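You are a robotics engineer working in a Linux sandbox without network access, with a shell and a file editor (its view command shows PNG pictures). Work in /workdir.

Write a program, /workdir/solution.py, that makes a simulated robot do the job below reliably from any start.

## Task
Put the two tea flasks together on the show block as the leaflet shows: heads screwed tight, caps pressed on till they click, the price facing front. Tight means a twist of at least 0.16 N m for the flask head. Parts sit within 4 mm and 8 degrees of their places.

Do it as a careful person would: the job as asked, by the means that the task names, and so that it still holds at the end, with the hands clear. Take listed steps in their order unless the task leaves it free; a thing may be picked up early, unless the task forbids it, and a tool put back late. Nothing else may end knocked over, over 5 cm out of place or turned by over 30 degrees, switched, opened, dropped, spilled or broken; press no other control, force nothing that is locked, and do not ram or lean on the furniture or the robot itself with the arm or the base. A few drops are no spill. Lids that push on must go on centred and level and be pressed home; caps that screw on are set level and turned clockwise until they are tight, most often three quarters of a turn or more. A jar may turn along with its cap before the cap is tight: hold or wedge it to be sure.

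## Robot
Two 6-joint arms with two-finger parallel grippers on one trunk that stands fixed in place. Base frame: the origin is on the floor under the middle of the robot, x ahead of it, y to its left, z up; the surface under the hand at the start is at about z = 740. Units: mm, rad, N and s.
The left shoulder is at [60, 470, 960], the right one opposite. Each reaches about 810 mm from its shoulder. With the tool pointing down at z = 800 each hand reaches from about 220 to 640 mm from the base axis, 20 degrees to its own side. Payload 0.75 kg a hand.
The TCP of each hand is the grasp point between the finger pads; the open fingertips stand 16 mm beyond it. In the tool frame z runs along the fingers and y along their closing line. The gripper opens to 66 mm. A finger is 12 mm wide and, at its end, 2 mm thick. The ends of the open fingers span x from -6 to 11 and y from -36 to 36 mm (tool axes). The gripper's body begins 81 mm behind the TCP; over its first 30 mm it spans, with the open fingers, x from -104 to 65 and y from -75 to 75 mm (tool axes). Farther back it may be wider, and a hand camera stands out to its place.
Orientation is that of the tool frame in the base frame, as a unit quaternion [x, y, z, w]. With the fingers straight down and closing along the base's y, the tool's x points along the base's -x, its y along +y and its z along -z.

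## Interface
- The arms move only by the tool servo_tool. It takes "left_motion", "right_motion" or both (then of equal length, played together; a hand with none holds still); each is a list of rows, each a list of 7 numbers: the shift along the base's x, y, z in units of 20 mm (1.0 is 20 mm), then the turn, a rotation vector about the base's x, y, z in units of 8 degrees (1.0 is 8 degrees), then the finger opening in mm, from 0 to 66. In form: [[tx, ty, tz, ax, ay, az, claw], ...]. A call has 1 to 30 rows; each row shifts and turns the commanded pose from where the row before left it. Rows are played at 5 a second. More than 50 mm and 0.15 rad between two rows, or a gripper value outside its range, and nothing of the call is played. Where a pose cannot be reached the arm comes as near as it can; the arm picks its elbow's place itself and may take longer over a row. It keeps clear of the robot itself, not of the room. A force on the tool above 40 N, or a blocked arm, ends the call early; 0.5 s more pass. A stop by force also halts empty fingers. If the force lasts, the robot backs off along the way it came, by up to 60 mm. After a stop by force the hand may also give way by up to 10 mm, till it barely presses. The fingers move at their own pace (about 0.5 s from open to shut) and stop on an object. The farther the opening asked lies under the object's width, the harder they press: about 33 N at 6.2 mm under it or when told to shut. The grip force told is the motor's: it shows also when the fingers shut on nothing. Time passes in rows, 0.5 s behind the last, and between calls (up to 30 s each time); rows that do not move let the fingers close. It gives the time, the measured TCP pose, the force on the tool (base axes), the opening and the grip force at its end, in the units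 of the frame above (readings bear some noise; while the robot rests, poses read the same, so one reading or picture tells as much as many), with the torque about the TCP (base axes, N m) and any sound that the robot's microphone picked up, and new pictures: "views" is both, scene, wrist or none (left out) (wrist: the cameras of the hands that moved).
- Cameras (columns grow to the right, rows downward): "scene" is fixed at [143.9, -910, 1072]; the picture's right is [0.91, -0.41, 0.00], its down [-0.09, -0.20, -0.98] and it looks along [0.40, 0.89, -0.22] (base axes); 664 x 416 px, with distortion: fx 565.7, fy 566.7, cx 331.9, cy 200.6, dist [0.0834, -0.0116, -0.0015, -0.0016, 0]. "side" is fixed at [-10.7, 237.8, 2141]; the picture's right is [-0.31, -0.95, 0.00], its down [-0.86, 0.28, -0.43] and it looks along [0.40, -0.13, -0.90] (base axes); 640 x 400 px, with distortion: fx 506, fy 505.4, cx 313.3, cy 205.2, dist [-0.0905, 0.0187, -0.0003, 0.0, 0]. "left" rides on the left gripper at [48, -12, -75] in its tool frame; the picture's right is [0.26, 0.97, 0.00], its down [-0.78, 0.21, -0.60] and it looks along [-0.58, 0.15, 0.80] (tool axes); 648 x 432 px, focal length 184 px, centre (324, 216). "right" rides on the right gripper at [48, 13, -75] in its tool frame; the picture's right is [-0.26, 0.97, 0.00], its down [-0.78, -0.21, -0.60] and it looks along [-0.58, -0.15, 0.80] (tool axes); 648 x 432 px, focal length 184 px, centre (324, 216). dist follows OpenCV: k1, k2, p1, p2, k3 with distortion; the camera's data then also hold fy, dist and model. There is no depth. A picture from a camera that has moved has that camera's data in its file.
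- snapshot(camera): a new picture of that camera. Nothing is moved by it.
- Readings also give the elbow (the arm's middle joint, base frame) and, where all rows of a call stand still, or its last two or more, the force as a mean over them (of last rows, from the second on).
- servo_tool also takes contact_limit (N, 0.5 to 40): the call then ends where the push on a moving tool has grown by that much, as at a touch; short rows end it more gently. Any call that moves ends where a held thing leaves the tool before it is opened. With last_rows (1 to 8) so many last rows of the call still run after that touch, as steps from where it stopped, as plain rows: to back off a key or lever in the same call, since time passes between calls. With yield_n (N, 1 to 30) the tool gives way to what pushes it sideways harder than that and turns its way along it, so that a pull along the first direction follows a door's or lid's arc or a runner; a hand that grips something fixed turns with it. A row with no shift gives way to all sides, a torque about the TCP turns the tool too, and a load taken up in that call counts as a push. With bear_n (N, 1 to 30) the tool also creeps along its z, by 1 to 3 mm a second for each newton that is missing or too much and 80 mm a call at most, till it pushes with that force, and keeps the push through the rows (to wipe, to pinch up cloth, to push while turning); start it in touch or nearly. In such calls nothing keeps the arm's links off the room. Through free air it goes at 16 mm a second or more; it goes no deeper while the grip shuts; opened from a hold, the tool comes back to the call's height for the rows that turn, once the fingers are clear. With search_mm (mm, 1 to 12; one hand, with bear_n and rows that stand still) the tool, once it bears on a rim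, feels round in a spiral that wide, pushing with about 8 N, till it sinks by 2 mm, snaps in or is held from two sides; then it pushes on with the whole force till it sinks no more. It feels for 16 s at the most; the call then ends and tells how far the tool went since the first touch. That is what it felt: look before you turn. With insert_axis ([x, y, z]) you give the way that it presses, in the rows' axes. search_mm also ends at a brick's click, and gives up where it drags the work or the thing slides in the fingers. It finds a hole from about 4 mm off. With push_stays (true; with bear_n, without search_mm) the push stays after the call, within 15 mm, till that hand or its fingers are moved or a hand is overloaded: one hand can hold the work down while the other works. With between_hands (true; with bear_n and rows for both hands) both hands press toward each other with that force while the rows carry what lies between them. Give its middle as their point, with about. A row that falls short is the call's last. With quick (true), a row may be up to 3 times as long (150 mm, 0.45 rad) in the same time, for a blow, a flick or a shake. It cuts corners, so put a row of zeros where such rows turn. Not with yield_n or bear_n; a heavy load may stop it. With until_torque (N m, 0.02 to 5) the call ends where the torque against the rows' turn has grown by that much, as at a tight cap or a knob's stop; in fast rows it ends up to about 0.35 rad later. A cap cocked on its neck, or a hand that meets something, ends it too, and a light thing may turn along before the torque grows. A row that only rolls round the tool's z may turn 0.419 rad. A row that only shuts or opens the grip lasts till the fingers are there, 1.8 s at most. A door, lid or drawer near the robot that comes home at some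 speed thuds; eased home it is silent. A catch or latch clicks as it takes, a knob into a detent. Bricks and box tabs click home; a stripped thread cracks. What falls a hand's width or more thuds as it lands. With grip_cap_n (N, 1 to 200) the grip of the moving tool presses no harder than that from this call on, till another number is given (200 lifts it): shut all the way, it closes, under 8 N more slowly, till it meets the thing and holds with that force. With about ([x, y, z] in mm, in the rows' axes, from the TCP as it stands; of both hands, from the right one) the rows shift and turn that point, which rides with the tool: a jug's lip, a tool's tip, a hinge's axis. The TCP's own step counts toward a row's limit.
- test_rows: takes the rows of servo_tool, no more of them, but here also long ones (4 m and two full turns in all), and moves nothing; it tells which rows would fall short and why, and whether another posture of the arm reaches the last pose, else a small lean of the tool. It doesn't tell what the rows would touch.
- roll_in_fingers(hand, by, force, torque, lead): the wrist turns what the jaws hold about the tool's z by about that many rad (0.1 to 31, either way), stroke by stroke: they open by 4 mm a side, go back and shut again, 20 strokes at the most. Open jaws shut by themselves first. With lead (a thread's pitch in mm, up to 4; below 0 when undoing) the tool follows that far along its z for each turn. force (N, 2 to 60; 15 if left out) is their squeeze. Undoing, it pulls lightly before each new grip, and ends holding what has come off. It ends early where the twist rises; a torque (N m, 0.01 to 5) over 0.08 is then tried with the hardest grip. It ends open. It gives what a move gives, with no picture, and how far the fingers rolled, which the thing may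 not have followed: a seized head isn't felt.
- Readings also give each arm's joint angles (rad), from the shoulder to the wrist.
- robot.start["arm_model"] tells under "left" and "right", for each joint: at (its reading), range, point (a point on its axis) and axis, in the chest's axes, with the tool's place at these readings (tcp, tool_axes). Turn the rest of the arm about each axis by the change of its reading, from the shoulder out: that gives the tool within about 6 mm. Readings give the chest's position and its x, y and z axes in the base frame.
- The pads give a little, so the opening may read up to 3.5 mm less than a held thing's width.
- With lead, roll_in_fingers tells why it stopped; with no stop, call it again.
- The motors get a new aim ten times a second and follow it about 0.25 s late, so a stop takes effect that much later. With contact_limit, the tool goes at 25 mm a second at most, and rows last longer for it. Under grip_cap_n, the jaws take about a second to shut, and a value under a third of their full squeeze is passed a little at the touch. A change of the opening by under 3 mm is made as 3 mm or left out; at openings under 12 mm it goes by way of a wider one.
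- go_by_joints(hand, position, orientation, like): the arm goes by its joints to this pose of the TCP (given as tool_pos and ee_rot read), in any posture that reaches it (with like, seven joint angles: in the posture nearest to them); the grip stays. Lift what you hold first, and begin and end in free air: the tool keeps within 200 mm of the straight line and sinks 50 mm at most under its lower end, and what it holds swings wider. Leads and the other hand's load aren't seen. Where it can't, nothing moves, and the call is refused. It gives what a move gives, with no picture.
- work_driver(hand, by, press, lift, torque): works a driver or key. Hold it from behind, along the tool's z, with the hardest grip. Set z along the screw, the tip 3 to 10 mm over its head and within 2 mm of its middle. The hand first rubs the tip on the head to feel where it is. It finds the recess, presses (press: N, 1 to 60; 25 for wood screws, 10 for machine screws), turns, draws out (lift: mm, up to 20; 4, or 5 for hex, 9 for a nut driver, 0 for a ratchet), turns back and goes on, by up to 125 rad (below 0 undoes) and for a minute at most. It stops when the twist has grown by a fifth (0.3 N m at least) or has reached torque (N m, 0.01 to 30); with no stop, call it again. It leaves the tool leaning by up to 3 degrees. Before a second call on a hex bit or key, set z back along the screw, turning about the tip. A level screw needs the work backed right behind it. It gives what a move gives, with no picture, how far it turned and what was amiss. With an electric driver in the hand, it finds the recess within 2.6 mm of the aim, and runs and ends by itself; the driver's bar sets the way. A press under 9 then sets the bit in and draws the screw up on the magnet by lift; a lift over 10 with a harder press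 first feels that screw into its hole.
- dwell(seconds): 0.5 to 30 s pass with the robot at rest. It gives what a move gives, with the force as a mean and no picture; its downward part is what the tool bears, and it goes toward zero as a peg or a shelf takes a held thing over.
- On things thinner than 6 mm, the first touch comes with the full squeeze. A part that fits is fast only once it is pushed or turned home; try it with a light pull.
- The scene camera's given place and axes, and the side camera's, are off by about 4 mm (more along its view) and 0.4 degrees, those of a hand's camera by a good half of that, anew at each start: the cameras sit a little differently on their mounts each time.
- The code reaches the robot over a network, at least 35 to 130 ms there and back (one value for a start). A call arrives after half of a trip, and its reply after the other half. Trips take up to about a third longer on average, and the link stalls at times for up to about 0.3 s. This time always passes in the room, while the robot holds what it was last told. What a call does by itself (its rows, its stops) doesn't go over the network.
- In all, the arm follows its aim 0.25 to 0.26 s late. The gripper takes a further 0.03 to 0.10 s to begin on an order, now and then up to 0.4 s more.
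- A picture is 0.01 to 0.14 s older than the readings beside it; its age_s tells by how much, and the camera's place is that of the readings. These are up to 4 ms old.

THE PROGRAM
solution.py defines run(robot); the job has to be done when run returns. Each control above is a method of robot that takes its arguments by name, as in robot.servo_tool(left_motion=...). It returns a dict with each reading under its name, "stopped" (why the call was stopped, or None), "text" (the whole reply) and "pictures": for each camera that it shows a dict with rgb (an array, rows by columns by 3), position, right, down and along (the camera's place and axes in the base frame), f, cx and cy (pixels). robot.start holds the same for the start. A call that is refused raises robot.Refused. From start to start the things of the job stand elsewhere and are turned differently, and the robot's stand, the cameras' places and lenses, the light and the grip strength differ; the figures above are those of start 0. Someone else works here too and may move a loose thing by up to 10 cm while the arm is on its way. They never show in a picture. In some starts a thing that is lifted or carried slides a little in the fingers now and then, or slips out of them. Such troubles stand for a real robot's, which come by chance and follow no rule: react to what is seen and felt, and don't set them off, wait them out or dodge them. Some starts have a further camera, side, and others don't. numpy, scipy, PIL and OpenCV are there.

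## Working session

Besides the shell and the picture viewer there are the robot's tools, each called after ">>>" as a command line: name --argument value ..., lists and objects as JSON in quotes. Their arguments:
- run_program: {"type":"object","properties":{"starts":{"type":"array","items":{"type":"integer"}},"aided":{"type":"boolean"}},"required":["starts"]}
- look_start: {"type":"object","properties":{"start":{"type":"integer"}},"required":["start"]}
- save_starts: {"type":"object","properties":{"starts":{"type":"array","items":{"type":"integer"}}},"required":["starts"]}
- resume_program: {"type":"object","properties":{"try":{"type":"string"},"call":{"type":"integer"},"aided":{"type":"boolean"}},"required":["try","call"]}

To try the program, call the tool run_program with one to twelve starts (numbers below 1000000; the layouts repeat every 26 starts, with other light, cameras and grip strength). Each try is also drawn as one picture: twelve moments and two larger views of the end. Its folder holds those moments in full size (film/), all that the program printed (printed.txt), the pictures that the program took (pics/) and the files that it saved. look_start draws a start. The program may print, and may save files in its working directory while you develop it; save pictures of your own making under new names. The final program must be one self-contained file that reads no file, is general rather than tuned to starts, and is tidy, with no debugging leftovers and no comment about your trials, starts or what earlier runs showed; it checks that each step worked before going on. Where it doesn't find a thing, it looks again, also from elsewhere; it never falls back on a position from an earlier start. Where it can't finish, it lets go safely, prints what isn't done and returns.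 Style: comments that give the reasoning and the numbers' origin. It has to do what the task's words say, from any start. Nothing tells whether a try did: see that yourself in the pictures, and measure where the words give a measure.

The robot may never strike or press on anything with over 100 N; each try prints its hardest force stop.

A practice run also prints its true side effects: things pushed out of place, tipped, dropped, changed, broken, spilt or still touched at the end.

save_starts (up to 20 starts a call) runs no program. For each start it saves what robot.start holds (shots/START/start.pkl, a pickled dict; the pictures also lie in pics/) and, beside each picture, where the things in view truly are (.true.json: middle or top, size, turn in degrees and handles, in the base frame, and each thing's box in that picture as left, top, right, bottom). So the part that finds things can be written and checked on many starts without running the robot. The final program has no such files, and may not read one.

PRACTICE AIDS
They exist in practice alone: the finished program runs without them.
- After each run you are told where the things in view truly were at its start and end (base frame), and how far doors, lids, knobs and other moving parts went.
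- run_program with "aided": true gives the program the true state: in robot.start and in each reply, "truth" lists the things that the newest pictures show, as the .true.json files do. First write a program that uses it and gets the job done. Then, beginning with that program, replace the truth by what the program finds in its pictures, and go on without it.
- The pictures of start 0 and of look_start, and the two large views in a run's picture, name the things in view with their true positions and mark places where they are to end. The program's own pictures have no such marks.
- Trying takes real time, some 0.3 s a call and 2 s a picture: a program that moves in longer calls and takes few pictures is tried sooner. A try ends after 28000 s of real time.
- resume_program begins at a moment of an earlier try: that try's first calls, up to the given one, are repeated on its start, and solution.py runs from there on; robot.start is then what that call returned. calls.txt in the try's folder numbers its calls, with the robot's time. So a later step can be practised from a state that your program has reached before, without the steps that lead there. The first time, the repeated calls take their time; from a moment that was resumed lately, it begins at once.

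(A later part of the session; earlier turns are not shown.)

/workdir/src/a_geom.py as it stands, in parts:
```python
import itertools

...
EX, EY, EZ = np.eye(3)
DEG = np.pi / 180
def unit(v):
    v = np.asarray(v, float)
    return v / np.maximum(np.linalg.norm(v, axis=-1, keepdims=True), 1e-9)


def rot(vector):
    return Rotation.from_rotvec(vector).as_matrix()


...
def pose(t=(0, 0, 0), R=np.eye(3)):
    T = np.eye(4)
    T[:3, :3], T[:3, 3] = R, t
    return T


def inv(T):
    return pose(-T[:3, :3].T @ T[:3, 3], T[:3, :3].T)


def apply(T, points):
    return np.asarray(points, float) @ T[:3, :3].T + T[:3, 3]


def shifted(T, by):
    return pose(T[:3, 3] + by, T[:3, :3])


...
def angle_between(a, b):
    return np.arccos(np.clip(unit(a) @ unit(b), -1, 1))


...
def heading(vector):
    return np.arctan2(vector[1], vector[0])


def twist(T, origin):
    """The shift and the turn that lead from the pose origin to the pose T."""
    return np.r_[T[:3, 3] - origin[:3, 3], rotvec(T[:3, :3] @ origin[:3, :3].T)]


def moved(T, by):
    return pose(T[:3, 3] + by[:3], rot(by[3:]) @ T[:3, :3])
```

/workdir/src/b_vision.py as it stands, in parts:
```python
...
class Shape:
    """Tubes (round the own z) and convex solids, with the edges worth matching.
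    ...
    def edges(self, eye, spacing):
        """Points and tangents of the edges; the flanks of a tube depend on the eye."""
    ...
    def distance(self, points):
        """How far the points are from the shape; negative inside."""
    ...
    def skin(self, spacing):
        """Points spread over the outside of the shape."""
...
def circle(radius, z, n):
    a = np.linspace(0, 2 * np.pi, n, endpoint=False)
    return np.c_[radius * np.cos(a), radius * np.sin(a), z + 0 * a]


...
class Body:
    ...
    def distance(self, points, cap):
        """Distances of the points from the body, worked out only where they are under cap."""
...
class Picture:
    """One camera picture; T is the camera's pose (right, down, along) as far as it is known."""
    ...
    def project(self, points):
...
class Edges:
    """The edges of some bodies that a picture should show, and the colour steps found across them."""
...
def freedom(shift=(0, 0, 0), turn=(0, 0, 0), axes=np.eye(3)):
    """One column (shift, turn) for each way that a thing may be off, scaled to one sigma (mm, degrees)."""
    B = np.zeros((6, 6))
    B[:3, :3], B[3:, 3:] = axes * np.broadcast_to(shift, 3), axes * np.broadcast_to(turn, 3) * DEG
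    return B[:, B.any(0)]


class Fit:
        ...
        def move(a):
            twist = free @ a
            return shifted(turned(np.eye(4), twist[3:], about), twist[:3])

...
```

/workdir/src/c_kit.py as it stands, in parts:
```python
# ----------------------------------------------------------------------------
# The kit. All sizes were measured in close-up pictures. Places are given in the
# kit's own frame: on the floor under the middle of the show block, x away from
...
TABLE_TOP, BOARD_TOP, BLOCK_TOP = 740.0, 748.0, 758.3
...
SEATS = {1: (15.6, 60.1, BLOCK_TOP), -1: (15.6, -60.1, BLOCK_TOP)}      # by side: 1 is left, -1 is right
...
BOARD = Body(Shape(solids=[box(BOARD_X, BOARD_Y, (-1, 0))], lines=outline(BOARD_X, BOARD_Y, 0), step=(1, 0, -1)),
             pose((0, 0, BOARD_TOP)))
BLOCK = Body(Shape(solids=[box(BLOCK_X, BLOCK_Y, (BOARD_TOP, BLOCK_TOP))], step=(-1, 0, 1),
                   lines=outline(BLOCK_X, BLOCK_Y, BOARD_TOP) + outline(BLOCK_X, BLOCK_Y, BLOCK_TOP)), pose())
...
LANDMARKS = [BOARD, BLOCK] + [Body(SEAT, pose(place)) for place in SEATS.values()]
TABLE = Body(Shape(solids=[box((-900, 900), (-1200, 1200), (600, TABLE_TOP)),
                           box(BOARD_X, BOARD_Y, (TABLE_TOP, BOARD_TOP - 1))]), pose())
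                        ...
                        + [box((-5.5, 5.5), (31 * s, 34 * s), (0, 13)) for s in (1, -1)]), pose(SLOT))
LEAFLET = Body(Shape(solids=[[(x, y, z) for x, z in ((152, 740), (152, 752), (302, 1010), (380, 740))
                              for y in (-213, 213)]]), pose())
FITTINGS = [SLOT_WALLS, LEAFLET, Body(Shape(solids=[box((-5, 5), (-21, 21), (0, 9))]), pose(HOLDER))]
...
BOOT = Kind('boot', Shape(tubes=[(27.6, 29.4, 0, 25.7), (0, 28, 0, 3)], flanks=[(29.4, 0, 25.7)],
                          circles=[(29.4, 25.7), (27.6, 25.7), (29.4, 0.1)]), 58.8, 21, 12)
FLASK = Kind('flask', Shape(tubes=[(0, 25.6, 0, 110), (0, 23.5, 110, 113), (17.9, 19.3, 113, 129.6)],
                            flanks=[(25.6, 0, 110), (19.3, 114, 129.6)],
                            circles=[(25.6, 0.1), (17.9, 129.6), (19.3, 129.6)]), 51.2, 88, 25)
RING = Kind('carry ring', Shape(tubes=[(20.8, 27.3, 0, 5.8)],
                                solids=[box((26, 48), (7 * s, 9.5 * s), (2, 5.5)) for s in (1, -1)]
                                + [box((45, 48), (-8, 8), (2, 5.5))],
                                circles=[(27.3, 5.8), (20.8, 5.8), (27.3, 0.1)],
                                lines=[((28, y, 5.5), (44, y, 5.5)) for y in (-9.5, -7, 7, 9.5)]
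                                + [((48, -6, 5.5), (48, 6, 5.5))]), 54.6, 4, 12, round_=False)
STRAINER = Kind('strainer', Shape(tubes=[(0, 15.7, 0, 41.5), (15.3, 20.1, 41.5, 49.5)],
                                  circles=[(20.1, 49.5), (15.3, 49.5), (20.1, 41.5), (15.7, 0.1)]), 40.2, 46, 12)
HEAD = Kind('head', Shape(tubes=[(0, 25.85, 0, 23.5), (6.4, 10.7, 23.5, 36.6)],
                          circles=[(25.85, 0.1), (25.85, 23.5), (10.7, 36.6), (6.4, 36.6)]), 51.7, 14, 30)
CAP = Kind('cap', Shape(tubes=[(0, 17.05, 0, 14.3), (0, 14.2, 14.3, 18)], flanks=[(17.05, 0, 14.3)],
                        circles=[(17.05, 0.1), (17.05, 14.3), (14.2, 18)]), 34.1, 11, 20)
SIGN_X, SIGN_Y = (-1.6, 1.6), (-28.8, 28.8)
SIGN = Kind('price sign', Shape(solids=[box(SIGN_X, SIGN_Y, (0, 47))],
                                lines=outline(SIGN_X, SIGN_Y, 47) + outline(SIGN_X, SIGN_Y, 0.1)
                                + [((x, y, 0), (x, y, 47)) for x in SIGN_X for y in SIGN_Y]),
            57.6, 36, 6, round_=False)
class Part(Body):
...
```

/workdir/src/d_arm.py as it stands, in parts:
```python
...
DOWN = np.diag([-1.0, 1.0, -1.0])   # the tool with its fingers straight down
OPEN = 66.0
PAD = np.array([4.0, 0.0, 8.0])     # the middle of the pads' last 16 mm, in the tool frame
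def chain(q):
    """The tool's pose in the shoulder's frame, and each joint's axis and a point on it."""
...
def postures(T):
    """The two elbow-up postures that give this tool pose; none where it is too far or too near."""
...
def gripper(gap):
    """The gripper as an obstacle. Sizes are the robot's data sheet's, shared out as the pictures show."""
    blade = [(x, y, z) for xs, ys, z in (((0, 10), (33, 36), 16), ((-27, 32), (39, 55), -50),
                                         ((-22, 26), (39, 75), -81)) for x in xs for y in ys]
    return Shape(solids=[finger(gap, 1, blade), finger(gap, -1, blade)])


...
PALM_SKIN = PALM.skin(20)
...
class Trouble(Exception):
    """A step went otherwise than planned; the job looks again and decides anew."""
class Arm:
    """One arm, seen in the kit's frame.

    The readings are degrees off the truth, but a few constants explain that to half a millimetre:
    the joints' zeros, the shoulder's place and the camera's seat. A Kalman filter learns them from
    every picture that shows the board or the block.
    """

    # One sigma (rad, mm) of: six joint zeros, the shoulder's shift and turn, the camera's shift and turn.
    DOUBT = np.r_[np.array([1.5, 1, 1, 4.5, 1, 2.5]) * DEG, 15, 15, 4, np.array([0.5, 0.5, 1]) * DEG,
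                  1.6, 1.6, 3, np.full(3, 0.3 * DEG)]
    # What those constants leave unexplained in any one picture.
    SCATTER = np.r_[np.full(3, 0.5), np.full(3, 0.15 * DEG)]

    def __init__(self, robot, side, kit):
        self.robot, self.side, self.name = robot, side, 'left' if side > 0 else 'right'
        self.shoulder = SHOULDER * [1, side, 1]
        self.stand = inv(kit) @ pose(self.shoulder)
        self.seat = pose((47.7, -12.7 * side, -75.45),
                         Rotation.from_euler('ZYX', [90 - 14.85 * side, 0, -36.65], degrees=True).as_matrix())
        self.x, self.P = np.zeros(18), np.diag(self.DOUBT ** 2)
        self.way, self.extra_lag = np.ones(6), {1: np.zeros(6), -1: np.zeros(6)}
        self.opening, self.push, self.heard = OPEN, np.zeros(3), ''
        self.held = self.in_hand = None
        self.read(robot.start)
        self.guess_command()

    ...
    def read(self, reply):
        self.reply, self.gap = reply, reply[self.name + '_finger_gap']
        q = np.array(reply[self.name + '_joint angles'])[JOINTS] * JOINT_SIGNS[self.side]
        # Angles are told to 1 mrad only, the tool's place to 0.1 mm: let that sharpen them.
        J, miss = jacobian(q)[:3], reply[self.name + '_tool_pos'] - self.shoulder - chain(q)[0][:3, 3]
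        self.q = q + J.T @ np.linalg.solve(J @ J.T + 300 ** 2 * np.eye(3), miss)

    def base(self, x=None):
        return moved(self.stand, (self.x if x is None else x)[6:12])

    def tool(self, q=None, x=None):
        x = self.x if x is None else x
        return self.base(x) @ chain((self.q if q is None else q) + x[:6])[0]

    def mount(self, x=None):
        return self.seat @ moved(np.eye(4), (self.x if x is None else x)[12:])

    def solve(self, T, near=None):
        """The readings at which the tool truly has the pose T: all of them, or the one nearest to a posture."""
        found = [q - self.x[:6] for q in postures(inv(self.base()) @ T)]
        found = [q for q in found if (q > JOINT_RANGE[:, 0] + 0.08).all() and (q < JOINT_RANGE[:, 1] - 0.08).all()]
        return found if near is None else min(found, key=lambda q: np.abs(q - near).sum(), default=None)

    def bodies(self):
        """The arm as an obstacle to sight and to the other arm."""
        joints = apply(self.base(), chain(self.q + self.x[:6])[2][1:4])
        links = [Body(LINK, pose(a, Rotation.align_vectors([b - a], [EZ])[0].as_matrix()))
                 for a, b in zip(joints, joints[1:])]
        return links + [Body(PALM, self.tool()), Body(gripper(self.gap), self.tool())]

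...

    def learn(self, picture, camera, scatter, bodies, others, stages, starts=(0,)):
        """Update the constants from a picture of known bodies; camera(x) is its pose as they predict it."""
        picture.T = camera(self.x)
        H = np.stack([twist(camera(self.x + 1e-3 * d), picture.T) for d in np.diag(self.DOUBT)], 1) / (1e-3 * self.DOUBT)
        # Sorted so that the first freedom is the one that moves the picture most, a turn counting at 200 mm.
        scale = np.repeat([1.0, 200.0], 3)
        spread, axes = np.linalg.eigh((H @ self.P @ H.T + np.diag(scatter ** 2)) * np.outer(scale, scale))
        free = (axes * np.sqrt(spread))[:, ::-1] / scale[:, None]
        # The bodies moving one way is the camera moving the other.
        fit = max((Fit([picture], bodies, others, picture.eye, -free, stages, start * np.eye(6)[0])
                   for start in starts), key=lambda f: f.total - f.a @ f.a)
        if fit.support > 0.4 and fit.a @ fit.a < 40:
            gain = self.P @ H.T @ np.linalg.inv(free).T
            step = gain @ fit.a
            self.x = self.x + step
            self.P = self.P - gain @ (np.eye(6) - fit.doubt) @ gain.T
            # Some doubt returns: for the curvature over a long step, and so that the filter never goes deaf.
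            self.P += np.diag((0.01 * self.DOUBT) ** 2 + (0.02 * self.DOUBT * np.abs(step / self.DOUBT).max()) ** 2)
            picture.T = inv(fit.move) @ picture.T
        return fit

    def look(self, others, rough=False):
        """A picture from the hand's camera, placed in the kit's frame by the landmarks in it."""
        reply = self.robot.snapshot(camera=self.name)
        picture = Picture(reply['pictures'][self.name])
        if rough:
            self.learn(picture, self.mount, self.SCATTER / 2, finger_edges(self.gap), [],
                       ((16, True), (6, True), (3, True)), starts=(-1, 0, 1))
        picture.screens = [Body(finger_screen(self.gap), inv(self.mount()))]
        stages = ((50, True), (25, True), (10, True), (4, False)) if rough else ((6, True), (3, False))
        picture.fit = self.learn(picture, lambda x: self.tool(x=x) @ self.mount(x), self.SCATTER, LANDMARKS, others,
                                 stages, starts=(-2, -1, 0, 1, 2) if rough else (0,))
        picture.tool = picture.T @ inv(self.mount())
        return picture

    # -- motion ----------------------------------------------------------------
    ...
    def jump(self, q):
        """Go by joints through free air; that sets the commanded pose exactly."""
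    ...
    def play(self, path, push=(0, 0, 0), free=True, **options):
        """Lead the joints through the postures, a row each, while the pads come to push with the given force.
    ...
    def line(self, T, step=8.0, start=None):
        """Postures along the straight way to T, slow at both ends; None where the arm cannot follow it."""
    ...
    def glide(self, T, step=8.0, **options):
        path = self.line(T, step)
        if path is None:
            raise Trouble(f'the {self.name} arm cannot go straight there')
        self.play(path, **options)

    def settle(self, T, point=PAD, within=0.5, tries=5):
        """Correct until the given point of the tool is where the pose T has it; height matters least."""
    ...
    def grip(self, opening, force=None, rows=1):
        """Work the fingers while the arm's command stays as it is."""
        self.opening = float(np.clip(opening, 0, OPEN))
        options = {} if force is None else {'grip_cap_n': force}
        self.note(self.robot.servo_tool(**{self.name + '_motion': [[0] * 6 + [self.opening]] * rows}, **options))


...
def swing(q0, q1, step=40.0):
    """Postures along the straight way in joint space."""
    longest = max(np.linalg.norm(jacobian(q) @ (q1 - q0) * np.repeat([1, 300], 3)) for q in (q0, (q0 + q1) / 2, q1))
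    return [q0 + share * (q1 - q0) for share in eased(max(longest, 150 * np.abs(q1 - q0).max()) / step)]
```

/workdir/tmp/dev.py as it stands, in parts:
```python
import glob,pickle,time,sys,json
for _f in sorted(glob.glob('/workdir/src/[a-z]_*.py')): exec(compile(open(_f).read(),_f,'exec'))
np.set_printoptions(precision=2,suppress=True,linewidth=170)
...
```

View /workdir/tmp/m.png

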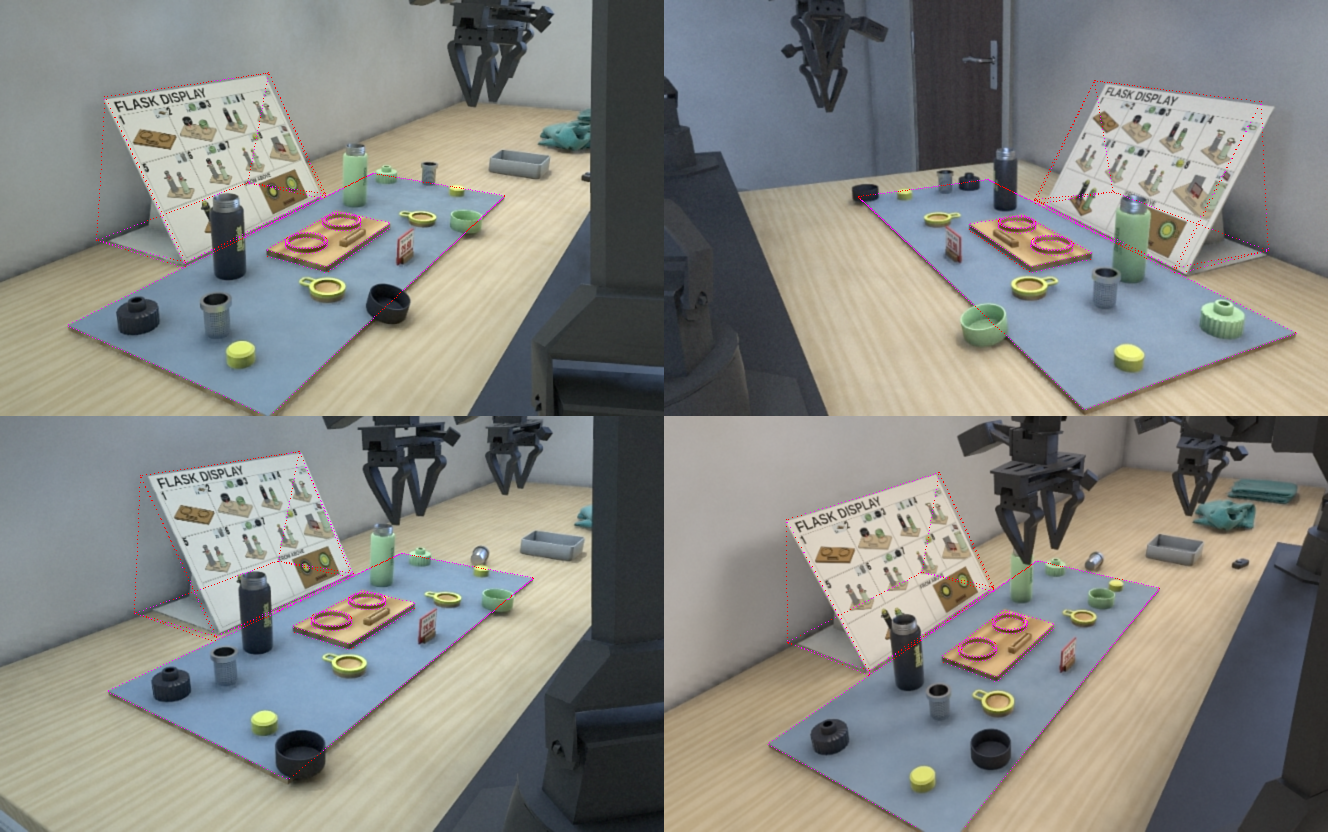

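```bash
cd /workdir; python3 - <<'E'
s=open('src/c_kit.py').read()
s=s.replace('''LEAFLET = Body(Shape(solids=[[(x, y, z) for x, z in ((152, 740), (152, 752), (302, 1010), (380, 740))
                              for y in (-213, 213)]]), pose())''','''# The leaflet on its easel, grown by the 20 mm by which its place varies.
LEAFLET = Body(Shape(solids=[[(x, y, z) for x, z in ((135, 740), (135, 752), (285, 1012), (330, 1012), (400, 740))
                              for y in (-232, 232)]]), pose())''')
open('src/c_kit.py','w').write(s)
s=open('src/d_arm.py').read()
s=s.replace('''    # One sigma (rad, mm) of: six joint zeros, the shoulder's shift and turn, the camera's shift and turn.
    DOUBT = np.r_[np.array([1.5, 1, 1, 4.5, 1, 2.5]) * DEG, 15, 15, 4, np.array([0.5, 0.5, 1]) * DEG,
                  1.6, 1.6, 3, np.full(3, 0.3 * DEG)]
    # What those constants leave unexplained in any one picture.
    SCATTER = np.r_[np.full(3, 0.5), np.full(3, 0.15 * DEG)]
''','''    # One sigma (rad, mm) of: six joint zeros; shift and turn of the shoulder and of the camera's seat;
    # and the shift and turn of the tool that all this leaves unexplained at any one place.
    DOUBT = np.r_[np.array([1.5, 1, 1, 4.5, 1, 2.5]) * DEG, 10, 10, 4, np.array([0.5, 0.5, 1]) * DEG,
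                  1.6, 1.6, 3, np.full(3, 0.3 * DEG), np.full(3, 0.5), np.full(3, 0.15 * DEG)]
''')
s=s.replace("np.zeros(18), np.diag","np.zeros(24), np.diag")
s=s.replace("return self.base(x) @ chain((self.q if q is None else q) + x[:6])[0]","return moved(self.base(x) @ chain((self.q if q is None else q) + x[:6])[0], x[18:])")
s=s.replace("(self.x if x is None else x)[12:])","(self.x if x is None else x)[12:18])")
s=s.replace("postures(inv(self.base()) @ T)]","postures(inv(self.base()) @ moved(T, -self.x[18:]))]")
s=s.replace("def learn(self, picture, camera, scatter, bodies,","def learn(self, picture, camera, bodies,")
s=s.replace("np.linalg.eigh((H @ self.P @ H.T + np.diag(scatter ** 2)) * np.outer(scale, scale))","np.linalg.eigh(H @ self.P @ H.T * np.outer(scale, scale))")
s=s.replace("            picture.T = inv(fit.move) @ picture.T\n","            picture.T = camera(self.x)\n")
s=s.replace("self.mount, self.SCATTER / 2, finger_edges","self.mount, finger_edges")
s=s.replace('''        stages = ((50, True), (25, True), (10, True), (4, False)) if rough else ((6, True), (3, False))
        picture.fit = self.learn(picture, lambda x: self.tool(x=x) @ self.mount(x), self.SCATTER, LANDMARKS, others,
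                                 stages, starts=(-2, -1, 0, 1, 2) if rough else (0,))
        picture.tool = picture.T @ inv(self.mount())
        return picture
''','''        self.x[18:], self.P[18:], self.P[:, 18:] = 0, 0, 0
        self.P[18:, 18:] = np.diag(self.DOUBT[18:] ** 2)
        sight = (picture, lambda x: self.tool(x=x) @ self.mount(x), LANDMARKS, others)
        if rough:
            self.learn(*sight, ((50, True), (25, True), (10, True)), starts=(-2, -1, 0, 1, 2))
        picture.fit = self.learn(*sight, ((6, True), (3, False)))
        return picture
''')
s=s.replace('''        reply = self.robot.snapshot(camera=self.name)
        picture = Picture(reply['pictures'][self.name])
''','''        self.read(self.robot.snapshot(camera=self.name))
        picture = Picture(self.reply['pictures'][self.name])
''')
open('src/d_arm.py','w').write(s)
E
cat > src/e_room.py <<'E'


# ----------------------------------------------------------------------------
# What stands where, and how a hand gets past it.
# ----------------------------------------------------------------------------
def locate_kit(picture):
    """The kit's frame in the base frame, to a centimetre, from a fixed camera; None if it is not seen."""
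    fits = []
    for x, y in itertools.product(range(425, 726, 75), range(-240, 241, 60)):
        guess = pose((x, y, 0))
        fit = Fit([picture], [Body(b.shape, guess @ b.T) for b in (BOARD, BLOCK)], [], np.array([x, y, BLOCK_TOP]),
                  freedom((60, 60, 8), (0.5, 0.5, 6)), ((40, True), (15, True), (5, True)))
        fits.append((fit.total, fit.support, fit.move @ guess))
    _, support, T = max(fits, key=lambda f: f[0])
    if support < 0.45:
        return None
    return pose(np.r_[apply(T, (0, 0, BLOCK_TOP))[:2], 0], rot(heading(T[:3, 0]) * EZ))


def tool_axes(azimuth, tilt):
    """Fingers down, then leaning by tilt toward the azimuth; they close across that direction."""
    return rot(azimuth * EZ) @ rot(-tilt * EY) @ DOWN


def strain(q):
    """How awkward a posture is for fine work: near full stretch, the wrist straight or wound up."""
    reach = np.linalg.norm(chain(q)[2][3])
    return (max(reach - 570, 0) / 8) ** 2 + (max(0.35 - abs(q[4]), 0) / 0.12) ** 2 + 0.3 * q[3] ** 2 + 0.1 * q[5] ** 2


class Room:
    def __init__(self, robot, kit):
        self.robot = robot
        self.arms = {side: Arm(robot, side, kit) for side in (1, -1)}
        self.parts = {(kind, side): Part(kind, side, colour) for side, own in ((1, 'black'), (-1, 'green'))
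                      for kind, colour in ((BOOT, own), (FLASK, own), (RING, 'yellow'), (STRAINER, 'steel'),
                                           (HEAD, own), (CAP, 'yellow'))}
        self.parts[SIGN, 0] = Part(SIGN, 0, 'red')
        # The robot's own platform reaches to x = 170 in the base frame.
        self.fittings = FITTINGS + [Body(Shape(solids=[box((-200, 175), (-700, 700), (0, 880))]), inv(kit))]

    def things(self, arm, *but):
        """All that may be in this arm's way or in its camera's, landmarks apart."""
        for one in self.arms.values():
            if one.held:
                one.held.T = one.tool() @ one.in_hand
        parts = [part for part in self.parts.values() if part.T is not None and part not in but]
        return parts + self.fittings + self.arms[-arm.side].bodies()

    def look(self, arm, rough=False):
        return arm.look(self.things(arm), rough)

    def clearance(self, arm, path, gap, load=None, but=(), cap=20):
        """The least room (mm) that the hand, the forearm and a load (its points in the tool frame) keep."""
        fine = finger_skin(round(gap)) if load is None else np.vstack([finger_skin(round(gap)), load])
        points, spare = [], np.r_[np.zeros(len(fine)), np.full(len(PALM_SKIN), 4), np.full(6, 45)]
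        for q in path:
            elbow, wrist = apply(arm.base(), chain(q + arm.x[:6])[2][2:4])
            points += [apply(arm.tool(q), np.vstack([fine, PALM_SKIN])), np.linspace(elbow, wrist, 6)]
        points, spare = np.vstack(points), np.tile(spare, len(path))
        return min((body.distance(points, cap + 45) - spare).min()
                   for body in [TABLE] + LANDMARKS + self.things(arm, arm.held, *but)).clip(None, cap)

    def raised(self, arm, q, z):
        """A posture with the tool at the height z, drawn toward the shoulder if the reach asks for it."""
        T = arm.tool(q)
        back = unit((arm.base()[:3, 3] - T[:3, 3]) * [1, 1, 0])
        options = (arm.solve(shifted(T, (z - T[2, 3]) * EZ + pull * back), q) for pull in range(0, 160, 15))
        return q if z <= T[2, 3] else next((option for option in options if option is not None), None)

    def travel(self, arm, goal):
        """Take the hand and its load to a posture, over everything but no higher than needed."""
        load = apply(arm.in_hand, arm.held.kind.skin) if arm.held else None
        gap = arm.gap if arm.held else arm.opening
        # The hand trails its command by some millimetres; at either end it may be nearer than that to things.
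        needed = min(14, self.clearance(arm, [arm.q, goal], gap, load) - 1.5)
        heights = sorted(arm.tool(q)[2, 3] for q in (arm.q, goal))
        for z in [heights[0]] + list(np.arange(heights[1], 1130, 25)):
            stops = [arm.q, self.raised(arm, arm.q, z), self.raised(arm, goal, z), goal]
            if any(stop is None for stop in stops):
                continue
            legs = [(a, b) for a, b in zip(stops, stops[1:]) if a is not b]
            room = [min(14, needed + 8) if (a, b) == (stops[1], stops[2]) and z > heights[1] else needed
                    for a, b in legs] if False else [needed] * len(legs)
            if all(self.clearance(arm, swing(a, b, 18), gap, load) >= r for (a, b), r in zip(legs, room)):
                return arm.play([q for a, b in legs for q in swing(a, b, 30 if arm.held else 40)])
        raise Trouble(f'no free way for the {arm.name} hand')

    def view(self, arm, place, azimuth, tilt):
        """Take the tool to a place in the kit's frame (y counted toward the arm's own side), to look or wait."""
        T = pose(np.multiply(place, [1, arm.side, 1]), tool_axes(azimuth * arm.side * DEG, tilt * DEG))
        goal = min(arm.solve(T), key=strain, default=None)
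        if goal is None:
            raise Trouble(f'the {arm.name} hand cannot reach its viewpoint')
        self.travel(arm, goal)

    def park(self, arm):
        self.view(arm, (-200, 340, 950), -15, 5)


@functools.lru_cache(None)
def finger_skin(gap):
    return gripper(gap).skin(7)
E
python3 - <<'E'
s=open('/workdir/src/e_room.py').read()
s=s.replace('''            room = [min(14, needed + 8) if (a, b) == (stops[1], stops[2]) and z > heights[1] else needed
                    for a, b in legs] if False else [needed] * len(legs)
            if all(self.clearance(arm, swing(a, b, 18), gap, load) >= r for (a, b), r in zip(legs, room)):
''','''            if all(self.clearance(arm, swing(a, b, 18), gap, load) >= needed for a, b in legs):
''')
open('/workdir/src/e_room.py','w').write(s)
s=open('/workdir/src/a_geom.py').read().replace('import itertools','import functools\nimport itertools')
open('/workdir/src/a_geom.py','w').write(s)
E
cat > src/g_hands.py <<'E'


# ----------------------------------------------------------------------------
# Taking a part and setting it down.
# ----------------------------------------------------------------------------
def grasp(kind, azimuth, tilt, height=None):
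    """The tool's pose in the part's frame, with the pads on either side of its axis."""
    R = tool_axes(azimuth, tilt)
    return pose((kind.grip_height if height is None else height) * EZ - R @ PAD, R)


def refit(part, pictures, others, free, stages=((8, True), (3, False))):
    """Lay the part on its edges in the pictures; the fit's move is not applied."""
    return Fit(pictures, [part], others + LANDMARKS, apply(part.T, part.kind.grip_height * EZ), free, stages)


class Hands(Room):
    def stances(self, arm, part, T, tilt, azimuths):
        """(cost, grasp, posture) for holding the part at the pose T, cheapest first; room is not checked yet."""
        found = []
        for azimuth in azimuths:
            G = grasp(part.kind, azimuth, tilt)
            slope = abs((T @ G)[2, 1])                  # the fingers should close level
            if slope < 0.3:
                found += [(strain(q) + 30 * slope ** 2, G, q) for q in arm.solve(T @ G)]
        return sorted(found, key=lambda stance: stance[0])

    def crowding(self, arm, part, T, q):
        """The cost of what stands round the open hand at this posture and on its way down; None if it hits."""
        before, part.T = part.T, T
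        try:
            above = arm.line(shifted(arm.tool(q), self.headroom(part, arm.tool(q)) * EZ), 20, q)
            opening = self.opening_for(part)
            if above is None or self.clearance(arm, [q] + above, opening) < 1:
                return None
            return (1 - self.clearance(arm, [q] + above, opening, but=[part], cap=10) / 10) ** 2 * 3
        finally:
            part.T = before

    @staticmethod
    def opening_for(part):
        return min(OPEN, part.kind.width + 18)

    @staticmethod
    def headroom(part, tool):
        """How far the hand must rise for its fingertips to be well over the part."""
        return max(apply(part.T, part.kind.skin)[:, 2].max() + 24 - apply(tool, PAD)[2], 30)

    def best_stance(self, arm, part, T, stances):
        best = None
        for cost, G, q in stances:
            if best and cost >= best[0] or cost > 12:
                break
            crowding = self.crowding(arm, part, T, q)
            if crowding is not None and (best is None or cost + crowding < best[0]):
                best = cost + crowding, G, q
        return best

    def plan(self, arm, part, start, goal):
        """(cost, grasp, posture) of the best grasp at start that also serves at goal; None if none does."""
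        azimuths = (0, np.pi) if part.kind is SIGN else np.arange(0, 360, 10) * DEG
        plans = []
        for tilt in np.arange(0, 76, 5) * DEG:
            # A round part may arrive turned any way, so its two ends are chosen apart.
            for group in [azimuths] if part.kind.round else [[azimuth] for azimuth in azimuths]:
                ends = [self.stances(arm, part, T, tilt, group) for T in (start, goal)]
                if all(ends):
                    plans.append((ends[0][0][0] + ends[1][0][0], ends))
        best = None
        for least, ends in sorted(plans, key=lambda plan: plan[0]):
            if best and least >= best[0]:
                break
            taking = self.best_stance(arm, part, start, ends[0])
            setting = taking and self.best_stance(arm, part, goal, ends[1])
            if setting and (best is None or taking[0] + setting[0] < best[0]):
                best = taking[0] + setting[0], taking, setting
        return best

    def check_lying(self, arm, part, picture):
        """Sharpen the pose of a part at rest; False if it is not where it was."""
        level = part.T[2, 2] > 0.999
        fit = refit(part, [picture], self.things(arm, part),
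                    freedom((3, 3, 0.5 if level else 2), (0.3 if level else 3,) * 2 + (0 if part.kind.round and level else 4,)))
        if fit.support < 0.45:
            return False
        part.T = fit.move @ part.T
        return True

    def check_held(self, arm, picture):
        """Measure how the part sits in the fingers: it can slide and swivel between the pads."""
        part, tool = arm.held, arm.tool()
        others = self.things(arm, part)
        fit = Fit([picture], [part], others, apply(tool, PAD),
                  freedom((2, 0.6, 2), (1, 3, 1), tool[:3, :3]), ((8, True), (3, False)))
        arm.in_hand = inv(tool) @ fit.move @ part.T
        return fit

    def pick(self, arm, part, G, q):
        hover = arm.solve(shifted(part.T @ G, self.headroom(part, part.T @ G) * EZ), q)
        arm.opening = self.opening_for(part)
        self.travel(arm, hover)
        if not self.check_lying(arm, part, self.look(arm)):
            raise Trouble(f'the {part.name} is not where it was')
        arm.settle(shifted(part.T @ G, self.headroom(part, part.T @ G) * EZ), within=1.0)
        arm.glide(shifted(part.T @ G, 3 * EZ))
        if not self.check_lying(arm, part, self.look(arm)):
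            raise Trouble(f'the {part.name} is not where it was')
        arm.settle(part.T @ G)
        arm.grip(0, part.kind.grip_force, rows=3)
        arm.held, arm.in_hand = part, inv(arm.tool()) @ part.T
        arm.glide(shifted(arm.tool(), 30 * EZ))
        self.check_held(arm, self.look(arm))

    def release(self, arm):
        part = arm.held
        part.T = arm.tool() @ arm.in_hand
        arm.held = None
        arm.grip(self.opening_for(part))
        arm.glide(shifted(arm.tool(), self.headroom(part, arm.tool()) * EZ))

    def place(self, arm, goal, G, q, depth, mate=None):
        """Lower the held part onto goal from just over its mate, which it enters by depth."""
        part = arm.held
        if part.kind.round:
            # Spin the part's frame about its axis so that the planned stance is kept.
            spin = G @ arm.in_hand
            arm.in_hand = arm.in_hand @ pose(R=rot(-np.arctan2(spin[1, 0] - spin[0, 1], spin[0, 0] + spin[1, 1]) * EZ))

        def aim(height):
            return shifted(goal, height * EZ) @ inv(arm.in_hand)

        self.travel(arm, arm.solve(aim(depth + 25), q))
        arm.glide(aim(depth + 7))
        for _ in range(3):
            picture = self.look(arm)
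            self.check_held(arm, picture)
            if mate:
                before = mate.T
                self.check_lying(arm, mate, picture)
                goal = shifted(goal, apply(mate.T @ inv(before), goal[:3, 3]) - goal[:3, 3])
            off = np.hypot(*(apply(arm.tool(), arm.in_hand[:3, 3]) - goal[:3, 3])[:2])
            arm.settle(aim(depth + 4), arm.in_hand[:3, 3])
            if off < 2:
                break
        arm.glide(aim(-2), step=4, free=False)
        return goal
E
cat > tmp/harness.py <<'E'
# dev harness: loads the sources, logs fits as pictures
import glob,pickle,time,sys,json,os,traceback
for _f in sorted(glob.glob('/workdir/src/[a-z]_*.py')): exec(compile(open(_f).read(),_f,'exec'))
np.set_printoptions(precision=1,suppress=True,linewidth=170)
NAMES={'flask boot':BOOT,'tea flask':FLASK,'carry ring':RING,'tea strainer':STRAINER,'flask head':HEAD,'spout cap':CAP,'price sign':SIGN}
class Spy:
    def __init__(s,robot,n=0): s.r=robot;s.start=robot.start;s.Refused=robot.Refused;s.n=n;s.log=[];s.truth=robot.start.get('truth');s.t=0
    def __getattr__(s,name):
        def call(**k):
            r=getattr(s.r,name)(**k);s.n+=1;s.t=r.get('time_s',s.t)
            if r.get('truth'): s.truth=r['truth']
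            s.log.append((s.n,name,k,{a:b for a,b in r.items() if a!='pictures'}))
            odd=[(a,b) for a,b in r.items() if a not in s.start and 'allow a turn' not in a and 'mean force' not in a and a!='truth']
            if odd or r['stopped']: print('   !',s.n,name,r['stopped'],odd)
            return r
        return call
SPY=None;KIT=None;FITS=[]
def say(*a): print(f'[{SPY.n} {SPY.t:.0f}s]',*a)
def overlay(fit,tag,pad=25):
    e=fit.edges[0];p=e.picture
    if not len(e.uv): return
    uv=p.project(apply(fit.move@inv(fit.placed),e.points))
    lo=np.maximum(uv.min(0)-pad,0).astype(int);hi=np.minimum(uv.max(0)+pad,p.size).astype(int);sc=min(4,420/max(hi-lo))
    im=p.rgb[lo[1]:hi[1],lo[0]:hi[0],::-1];im=np.clip(255*(im/max(np.percentile(im,98),60)*.85)**.7,0,255).astype(np.uint8)
    im=cv2.resize(im,None,fx=sc,fy=sc,interpolation=cv2.INTER_CUBIC)
    for (u,v),k in zip((uv-lo+.5)*sc,fit.supports[0]): cv2.circle(im,(int(u),int(v)),1,(255,0,255) if k>.3 else (0,0,255),-1)
    im=im[::-1,::-1].copy();cv2.putText(im,f'{SPY.n} {tag} {fit.support:.2f}',(3,14),0,.45,(0,255,255))
    os.makedirs('fits',exist_ok=True);cv2.imwrite(f'fits/{SPY.n:04d}_{len(FITS):03d}.jpg',im);FITS.append(tag)
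_init=Fit.__init__
def _fi(s,pictures,bodies,others,about,free,stages=((6,False),(3,False)),start=None):
    global LAST
    _E=Edges.__init__;seen=[]
    def E(e,p,b,*a,**k): seen.append(b[0].T);_E(e,p,b,*a,**k)
    Edges.__init__=E
    try: _init(s,pictures,bodies,others,about,free,stages,start)
    finally: Edges.__init__=_E
    s.placed=seen[-1]@np.linalg.inv(bodies[0].T);LAST=s
Fit.__init__=_fi
def true_of(part):
    c=apply(part.T,part.kind.height/2*EZ+(10.5*EX if part.kind is RING else 0))
    o=[(np.array(t['centre'])-KIT,t) for t in SPY.truth or [] if NAMES.get(t['name']) is part.kind]
    if not o: return ''
    p,t=min(o,key=lambda x:np.linalg.norm(x[0]-c))
    return f"est-true {c-p} tilt {angle_between(part.T[:3,2],EZ)/DEG:.1f}/{t['tilt']} yaw {heading(part.T[:3,0])/DEG:.0f}/{t['yaw']} z {t['foot_top_z']}"
def watch(cls,name,after):
    f=getattr(cls,name)
    def g(s,*a,**k):
        n=SPY.n;r=f(s,*a,**k);after(s,r,n,*a,**k);return r
    setattr(cls,name,g)
def _cl(s,r,n,arm,part,*a,**k): overlay(LAST,part.name);say(' rest',part.name,r,f'{LAST.support:.2f}',LAST.count,LAST.a,true_of(part))
def _ch(s,r,n,arm,*a,**k): s.things(arm);overlay(LAST,'held');say(' held',f'{LAST.support:.2f}',LAST.count,LAST.a,f'gap {arm.gap}',true_of(arm.held))
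def _st(s,r,n,T,point=PAD,**k): say('  settle',SPY.n-n,apply(T,point)-apply(s.tool(),point),twist(T,s.tool())[3:]/DEG)
watch(Hands,'check_lying',_cl);watch(Hands,'check_held',_ch);watch(Arm,'settle',_st)
def from_truth(job):
    for t in SPY.start['truth']:
        k=NAMES.get(t['name'])
        if not k: continue
        c=np.array(t['centre'])-KIT;side=0 if k is SIGN else int(np.sign(c[1]))
        job.parts[k,side].T=pose((c[0]-(10.5 if k is RING else 0),c[1],t['foot_top_z'][0]))
def checkpoint(job):
    st=dict(n=SPY.n,KIT=KIT,parts={p.name:p.T for p in job.parts.values()},fit=[b.T for b in job.fittings],
      arms={k:{a:(b.name if isinstance(b,Part) else b) for a,b in vars(m).items() if a not in('robot','reply')} for k,m in job.arms.items()})
    pickle.dump(st,open(f'ck{SPY.n}.pkl','wb'));say('checkpoint')
def restore(cls,robot,f):
    global SPY,KIT
    st=pickle.load(open(f,'rb'));SPY=Spy(robot,st['n']);KIT=st['KIT'];job=cls(SPY,np.eye(4));by={p.name:p for p in job.parts.values()}
    for n,T in st['parts'].items(): by[n].T=T
    job.fittings[-1].T=st['fit'][-1]
    for k,d in st['arms'].items(): vars(job.arms[k]).update(d);job.arms[k].held=by.get(d['held'])
    return job
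def begin(cls,robot):
    global SPY,KIT
    SPY=Spy(robot)
    sg=[t for t in robot.start.get('truth',[]) if t['name']=='price sign']
    K=locate_kit(Picture(robot.start['pictures']['scene']))
    KIT=np.array([sg[0]['centre'][0]+147.5,sg[0]['centre'][1],0]) if sg else K[:3,3]
    return cls(SPY,K)
def guarded(f):
    def run(robot):
        try: f(robot)
        except Exception: traceback.print_exc(file=sys.stdout)
        pickle.dump(SPY.log,open('log.pkl','wb'))
    return run
E
cat > tmp/fm.py <<'E'
import sys,glob,cv2,numpy as np
# fm.py run first last [cols]: montage of logged fits
a=sys.argv;fs=[f for f in sorted(glob.glob(glob.glob(f'/workdir/runs/{a[1]}*')[0]+'/fits/*.jpg')) if int(a[2])<=int(f.split('/')[-1][:4])<=int(a[3])]
cols=int(a[4]) if len(a)>4 else 4;W=330
m=np.zeros((W*((len(fs)+cols-1)//cols),W*cols,3),np.uint8)
for k,f in enumerate(fs):
    i=cv2.imread(f);s=W/max(i.shape);i=cv2.resize(i,None,fx=s,fy=s,interpolation=cv2.INTER_AREA)[:W,:W];m[k//cols*W:k//cols*W+i.shape[0],k%cols*W:k%cols*W+i.shape[1]]=i
cv2.imwrite('/workdir/tmp/m.png',m)
E
cat > solution.py <<'E'
exec(open('/workdir/tmp/harness.py').read())
VIEWS=[((-200,340,950),-15,5),((-40,330,960),20,20),((-120,150,960),-60,15),((-230,150,930),25,-5)]
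@guarded
def run(robot):
    job=begin(Hands,robot); from_truth(job)
    for arm in job.arms.values():
        T=pose((-200,340*arm.side,980),tool_axes(-15*DEG*arm.side,5*DEG)); arm.jump(min(arm.solve(T),key=strain))
    for arm in job.arms.values():
        for i,v in enumerate(VIEWS):
            job.view(arm,*v); p=job.look(arm,rough=i<2)
            say(arm.name,f'{p.fit.support:.2f}',p.fit.count,p.fit.a,arm.x[:6]/DEG,arm.x[6:9],arm.x[12:15],arm.x[18:21])
        job.park(arm)
    checkpoint(job)
    arm=job.arms[-1]; P=lambda k:job.parts[k,-1]
    for kind,mate,dz,depth in [(BOOT,None,0,8.5),(FLASK,BOOT,3,23),(RING,FLASK,113,17),(STRAINER,FLASK,88.1,41.5)]:
        part=P(kind); mate=mate and P(mate)
        goal=pose(SEATS[-1]) if mate is None else pose(apply(mate.T,dz*EZ),rot(-90*DEG*EZ))
        t=time.time();plan=job.plan(arm,part,part.T,goal); say(part.name,'plan',time.time()-t,plan[0],plan[1][2],plan[2][2],'tilt',angle_between(plan[1][1][:3,2],-EZ)/DEG)
        job.pick(arm,part,*plan[1][1:]); goal=job.place(arm,goal,*plan[2][1:],depth,mate)
        say('placed',apply(arm.tool(),arm.in_hand[:3,3])-goal[:3,3],arm.reply['right_contact_force'])
        job.release(arm); job.check_lying(arm,part,job.look(arm)); checkpoint(job)
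E
```

```text
(no output)
```

>>> run_program --starts '[0]' --aided true

```text
start 0: the program ran to its end; ended at 5 s after 4 calls; force stops 0; side effects: none; picture: runs/009_start0/film.png
truly, at the start (base frame, mm): flask boot middle [404.0, 378.0, 761.0], turned -73.0 degrees; tea flask middle [648.0, 217.0, 813.0], turned 51.0 degrees; tea strainer middle [561.0, 357.0, 773.0], turned 26.0 degrees; carry ring middle [484.0, 175.0, 759.0], turned 0.0 degrees; flask boot middle [323.0, -112.0, 753.0], turned 39.0 degrees; tea flask middle [634.0, -217.0, 813.0], turned 39.0 degrees; tea strainer middle [709.0, -303.0, 773.0], turned -123.0 degrees; carry ring middle [484.0, -175.0, 759.0], turned 0.0 degrees; price sign middle [428.0, 0.0, 772.0], turned -90.0 degrees; flask head middle [649.0, 393.0, 766.0], turned -23.0 degrees; spout cap middle [473.0, 370.0, 757.0], turned -90.0 degrees; flask head middle [659.0, -396.0, 766.0], turned 137.0 degrees; spout cap middle [473.0, -370.0, 757.0], turned -90.0 degrees
truly, at the end (base frame, mm): flask boot middle [404.0, 378.0, 761.0], turned -73.0 degrees; tea flask middle [648.0, 217.0, 813.0], turned 51.0 degrees; tea strainer middle [561.0, 357.0, 773.0], turned 26.0 degrees; carry ring middle [484.0, 175.0, 759.0], turned 0.0 degrees; flask boot middle [323.0, -112.0, 753.0], turned 39.0 degrees; tea flask middle [634.0, -217.0, 813.0], turned 39.0 degrees; tea strainer middle [709.0, -303.0, 773.0], turned -123.0 degrees; carry ring middle [484.0, -175.0, 759.0], turned 0.0 degrees; price sign middle [428.0, 0.0, 772.0], turned -90.0 degrees; flask head middle [649.0, 393.0, 766.0], turned -23.0 degrees; spout cap middle [473.0, 370.0, 757.0], turned -90.0 degrees; flask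 head middle [659.0, -396.0, 766.0], turned 137.0 degrees; spout cap middle [473.0, -370.0, 757.0], turned -90.0 degrees; grey tub middle [418.0, -675.0, 760.0], turned -90.0 degrees; blue kit board middle [553.0, 0.0, 750.0], turned -90.0 degrees; show block middle [575.0, 0.0, 760.0], turned -90.0 degrees
   ! 4 snapshot None [('taken', '')]
Traceback (most recent call last):
  File "<string>", line 80, in run
  File "solution.py", line 10, in run
    job.view(arm,*v); p=job.look(arm,rough=i<2)
                        ~~~~~~~~^^^^^^^^^^^^^^^
  File "/workdir/src/e_room.py", line 51, in look
    return arm.look(self.things(arm), rough)
           ~~~~~~~~^^^^^^^^^^^^^^^^^^^^^^^^^
  File "/workdir/src/d_arm.py", line 183, in look
    self.read(self.robot.snapshot(camera=self.name))
    ~~~~~~~~~^^^^^^^^^^^^^^^^^^^^^^^^^^^^^^^^^^^^^^^
  File "/workdir/src/d_arm.py", line 129, in read
    self.reply, self.gap = reply, reply[self.name + '_finger_gap']
                                  ~~~~~^^^^^^^^^^^^^^^^^^^^^^^^^^^
KeyError: 'left_finger_gap'
```

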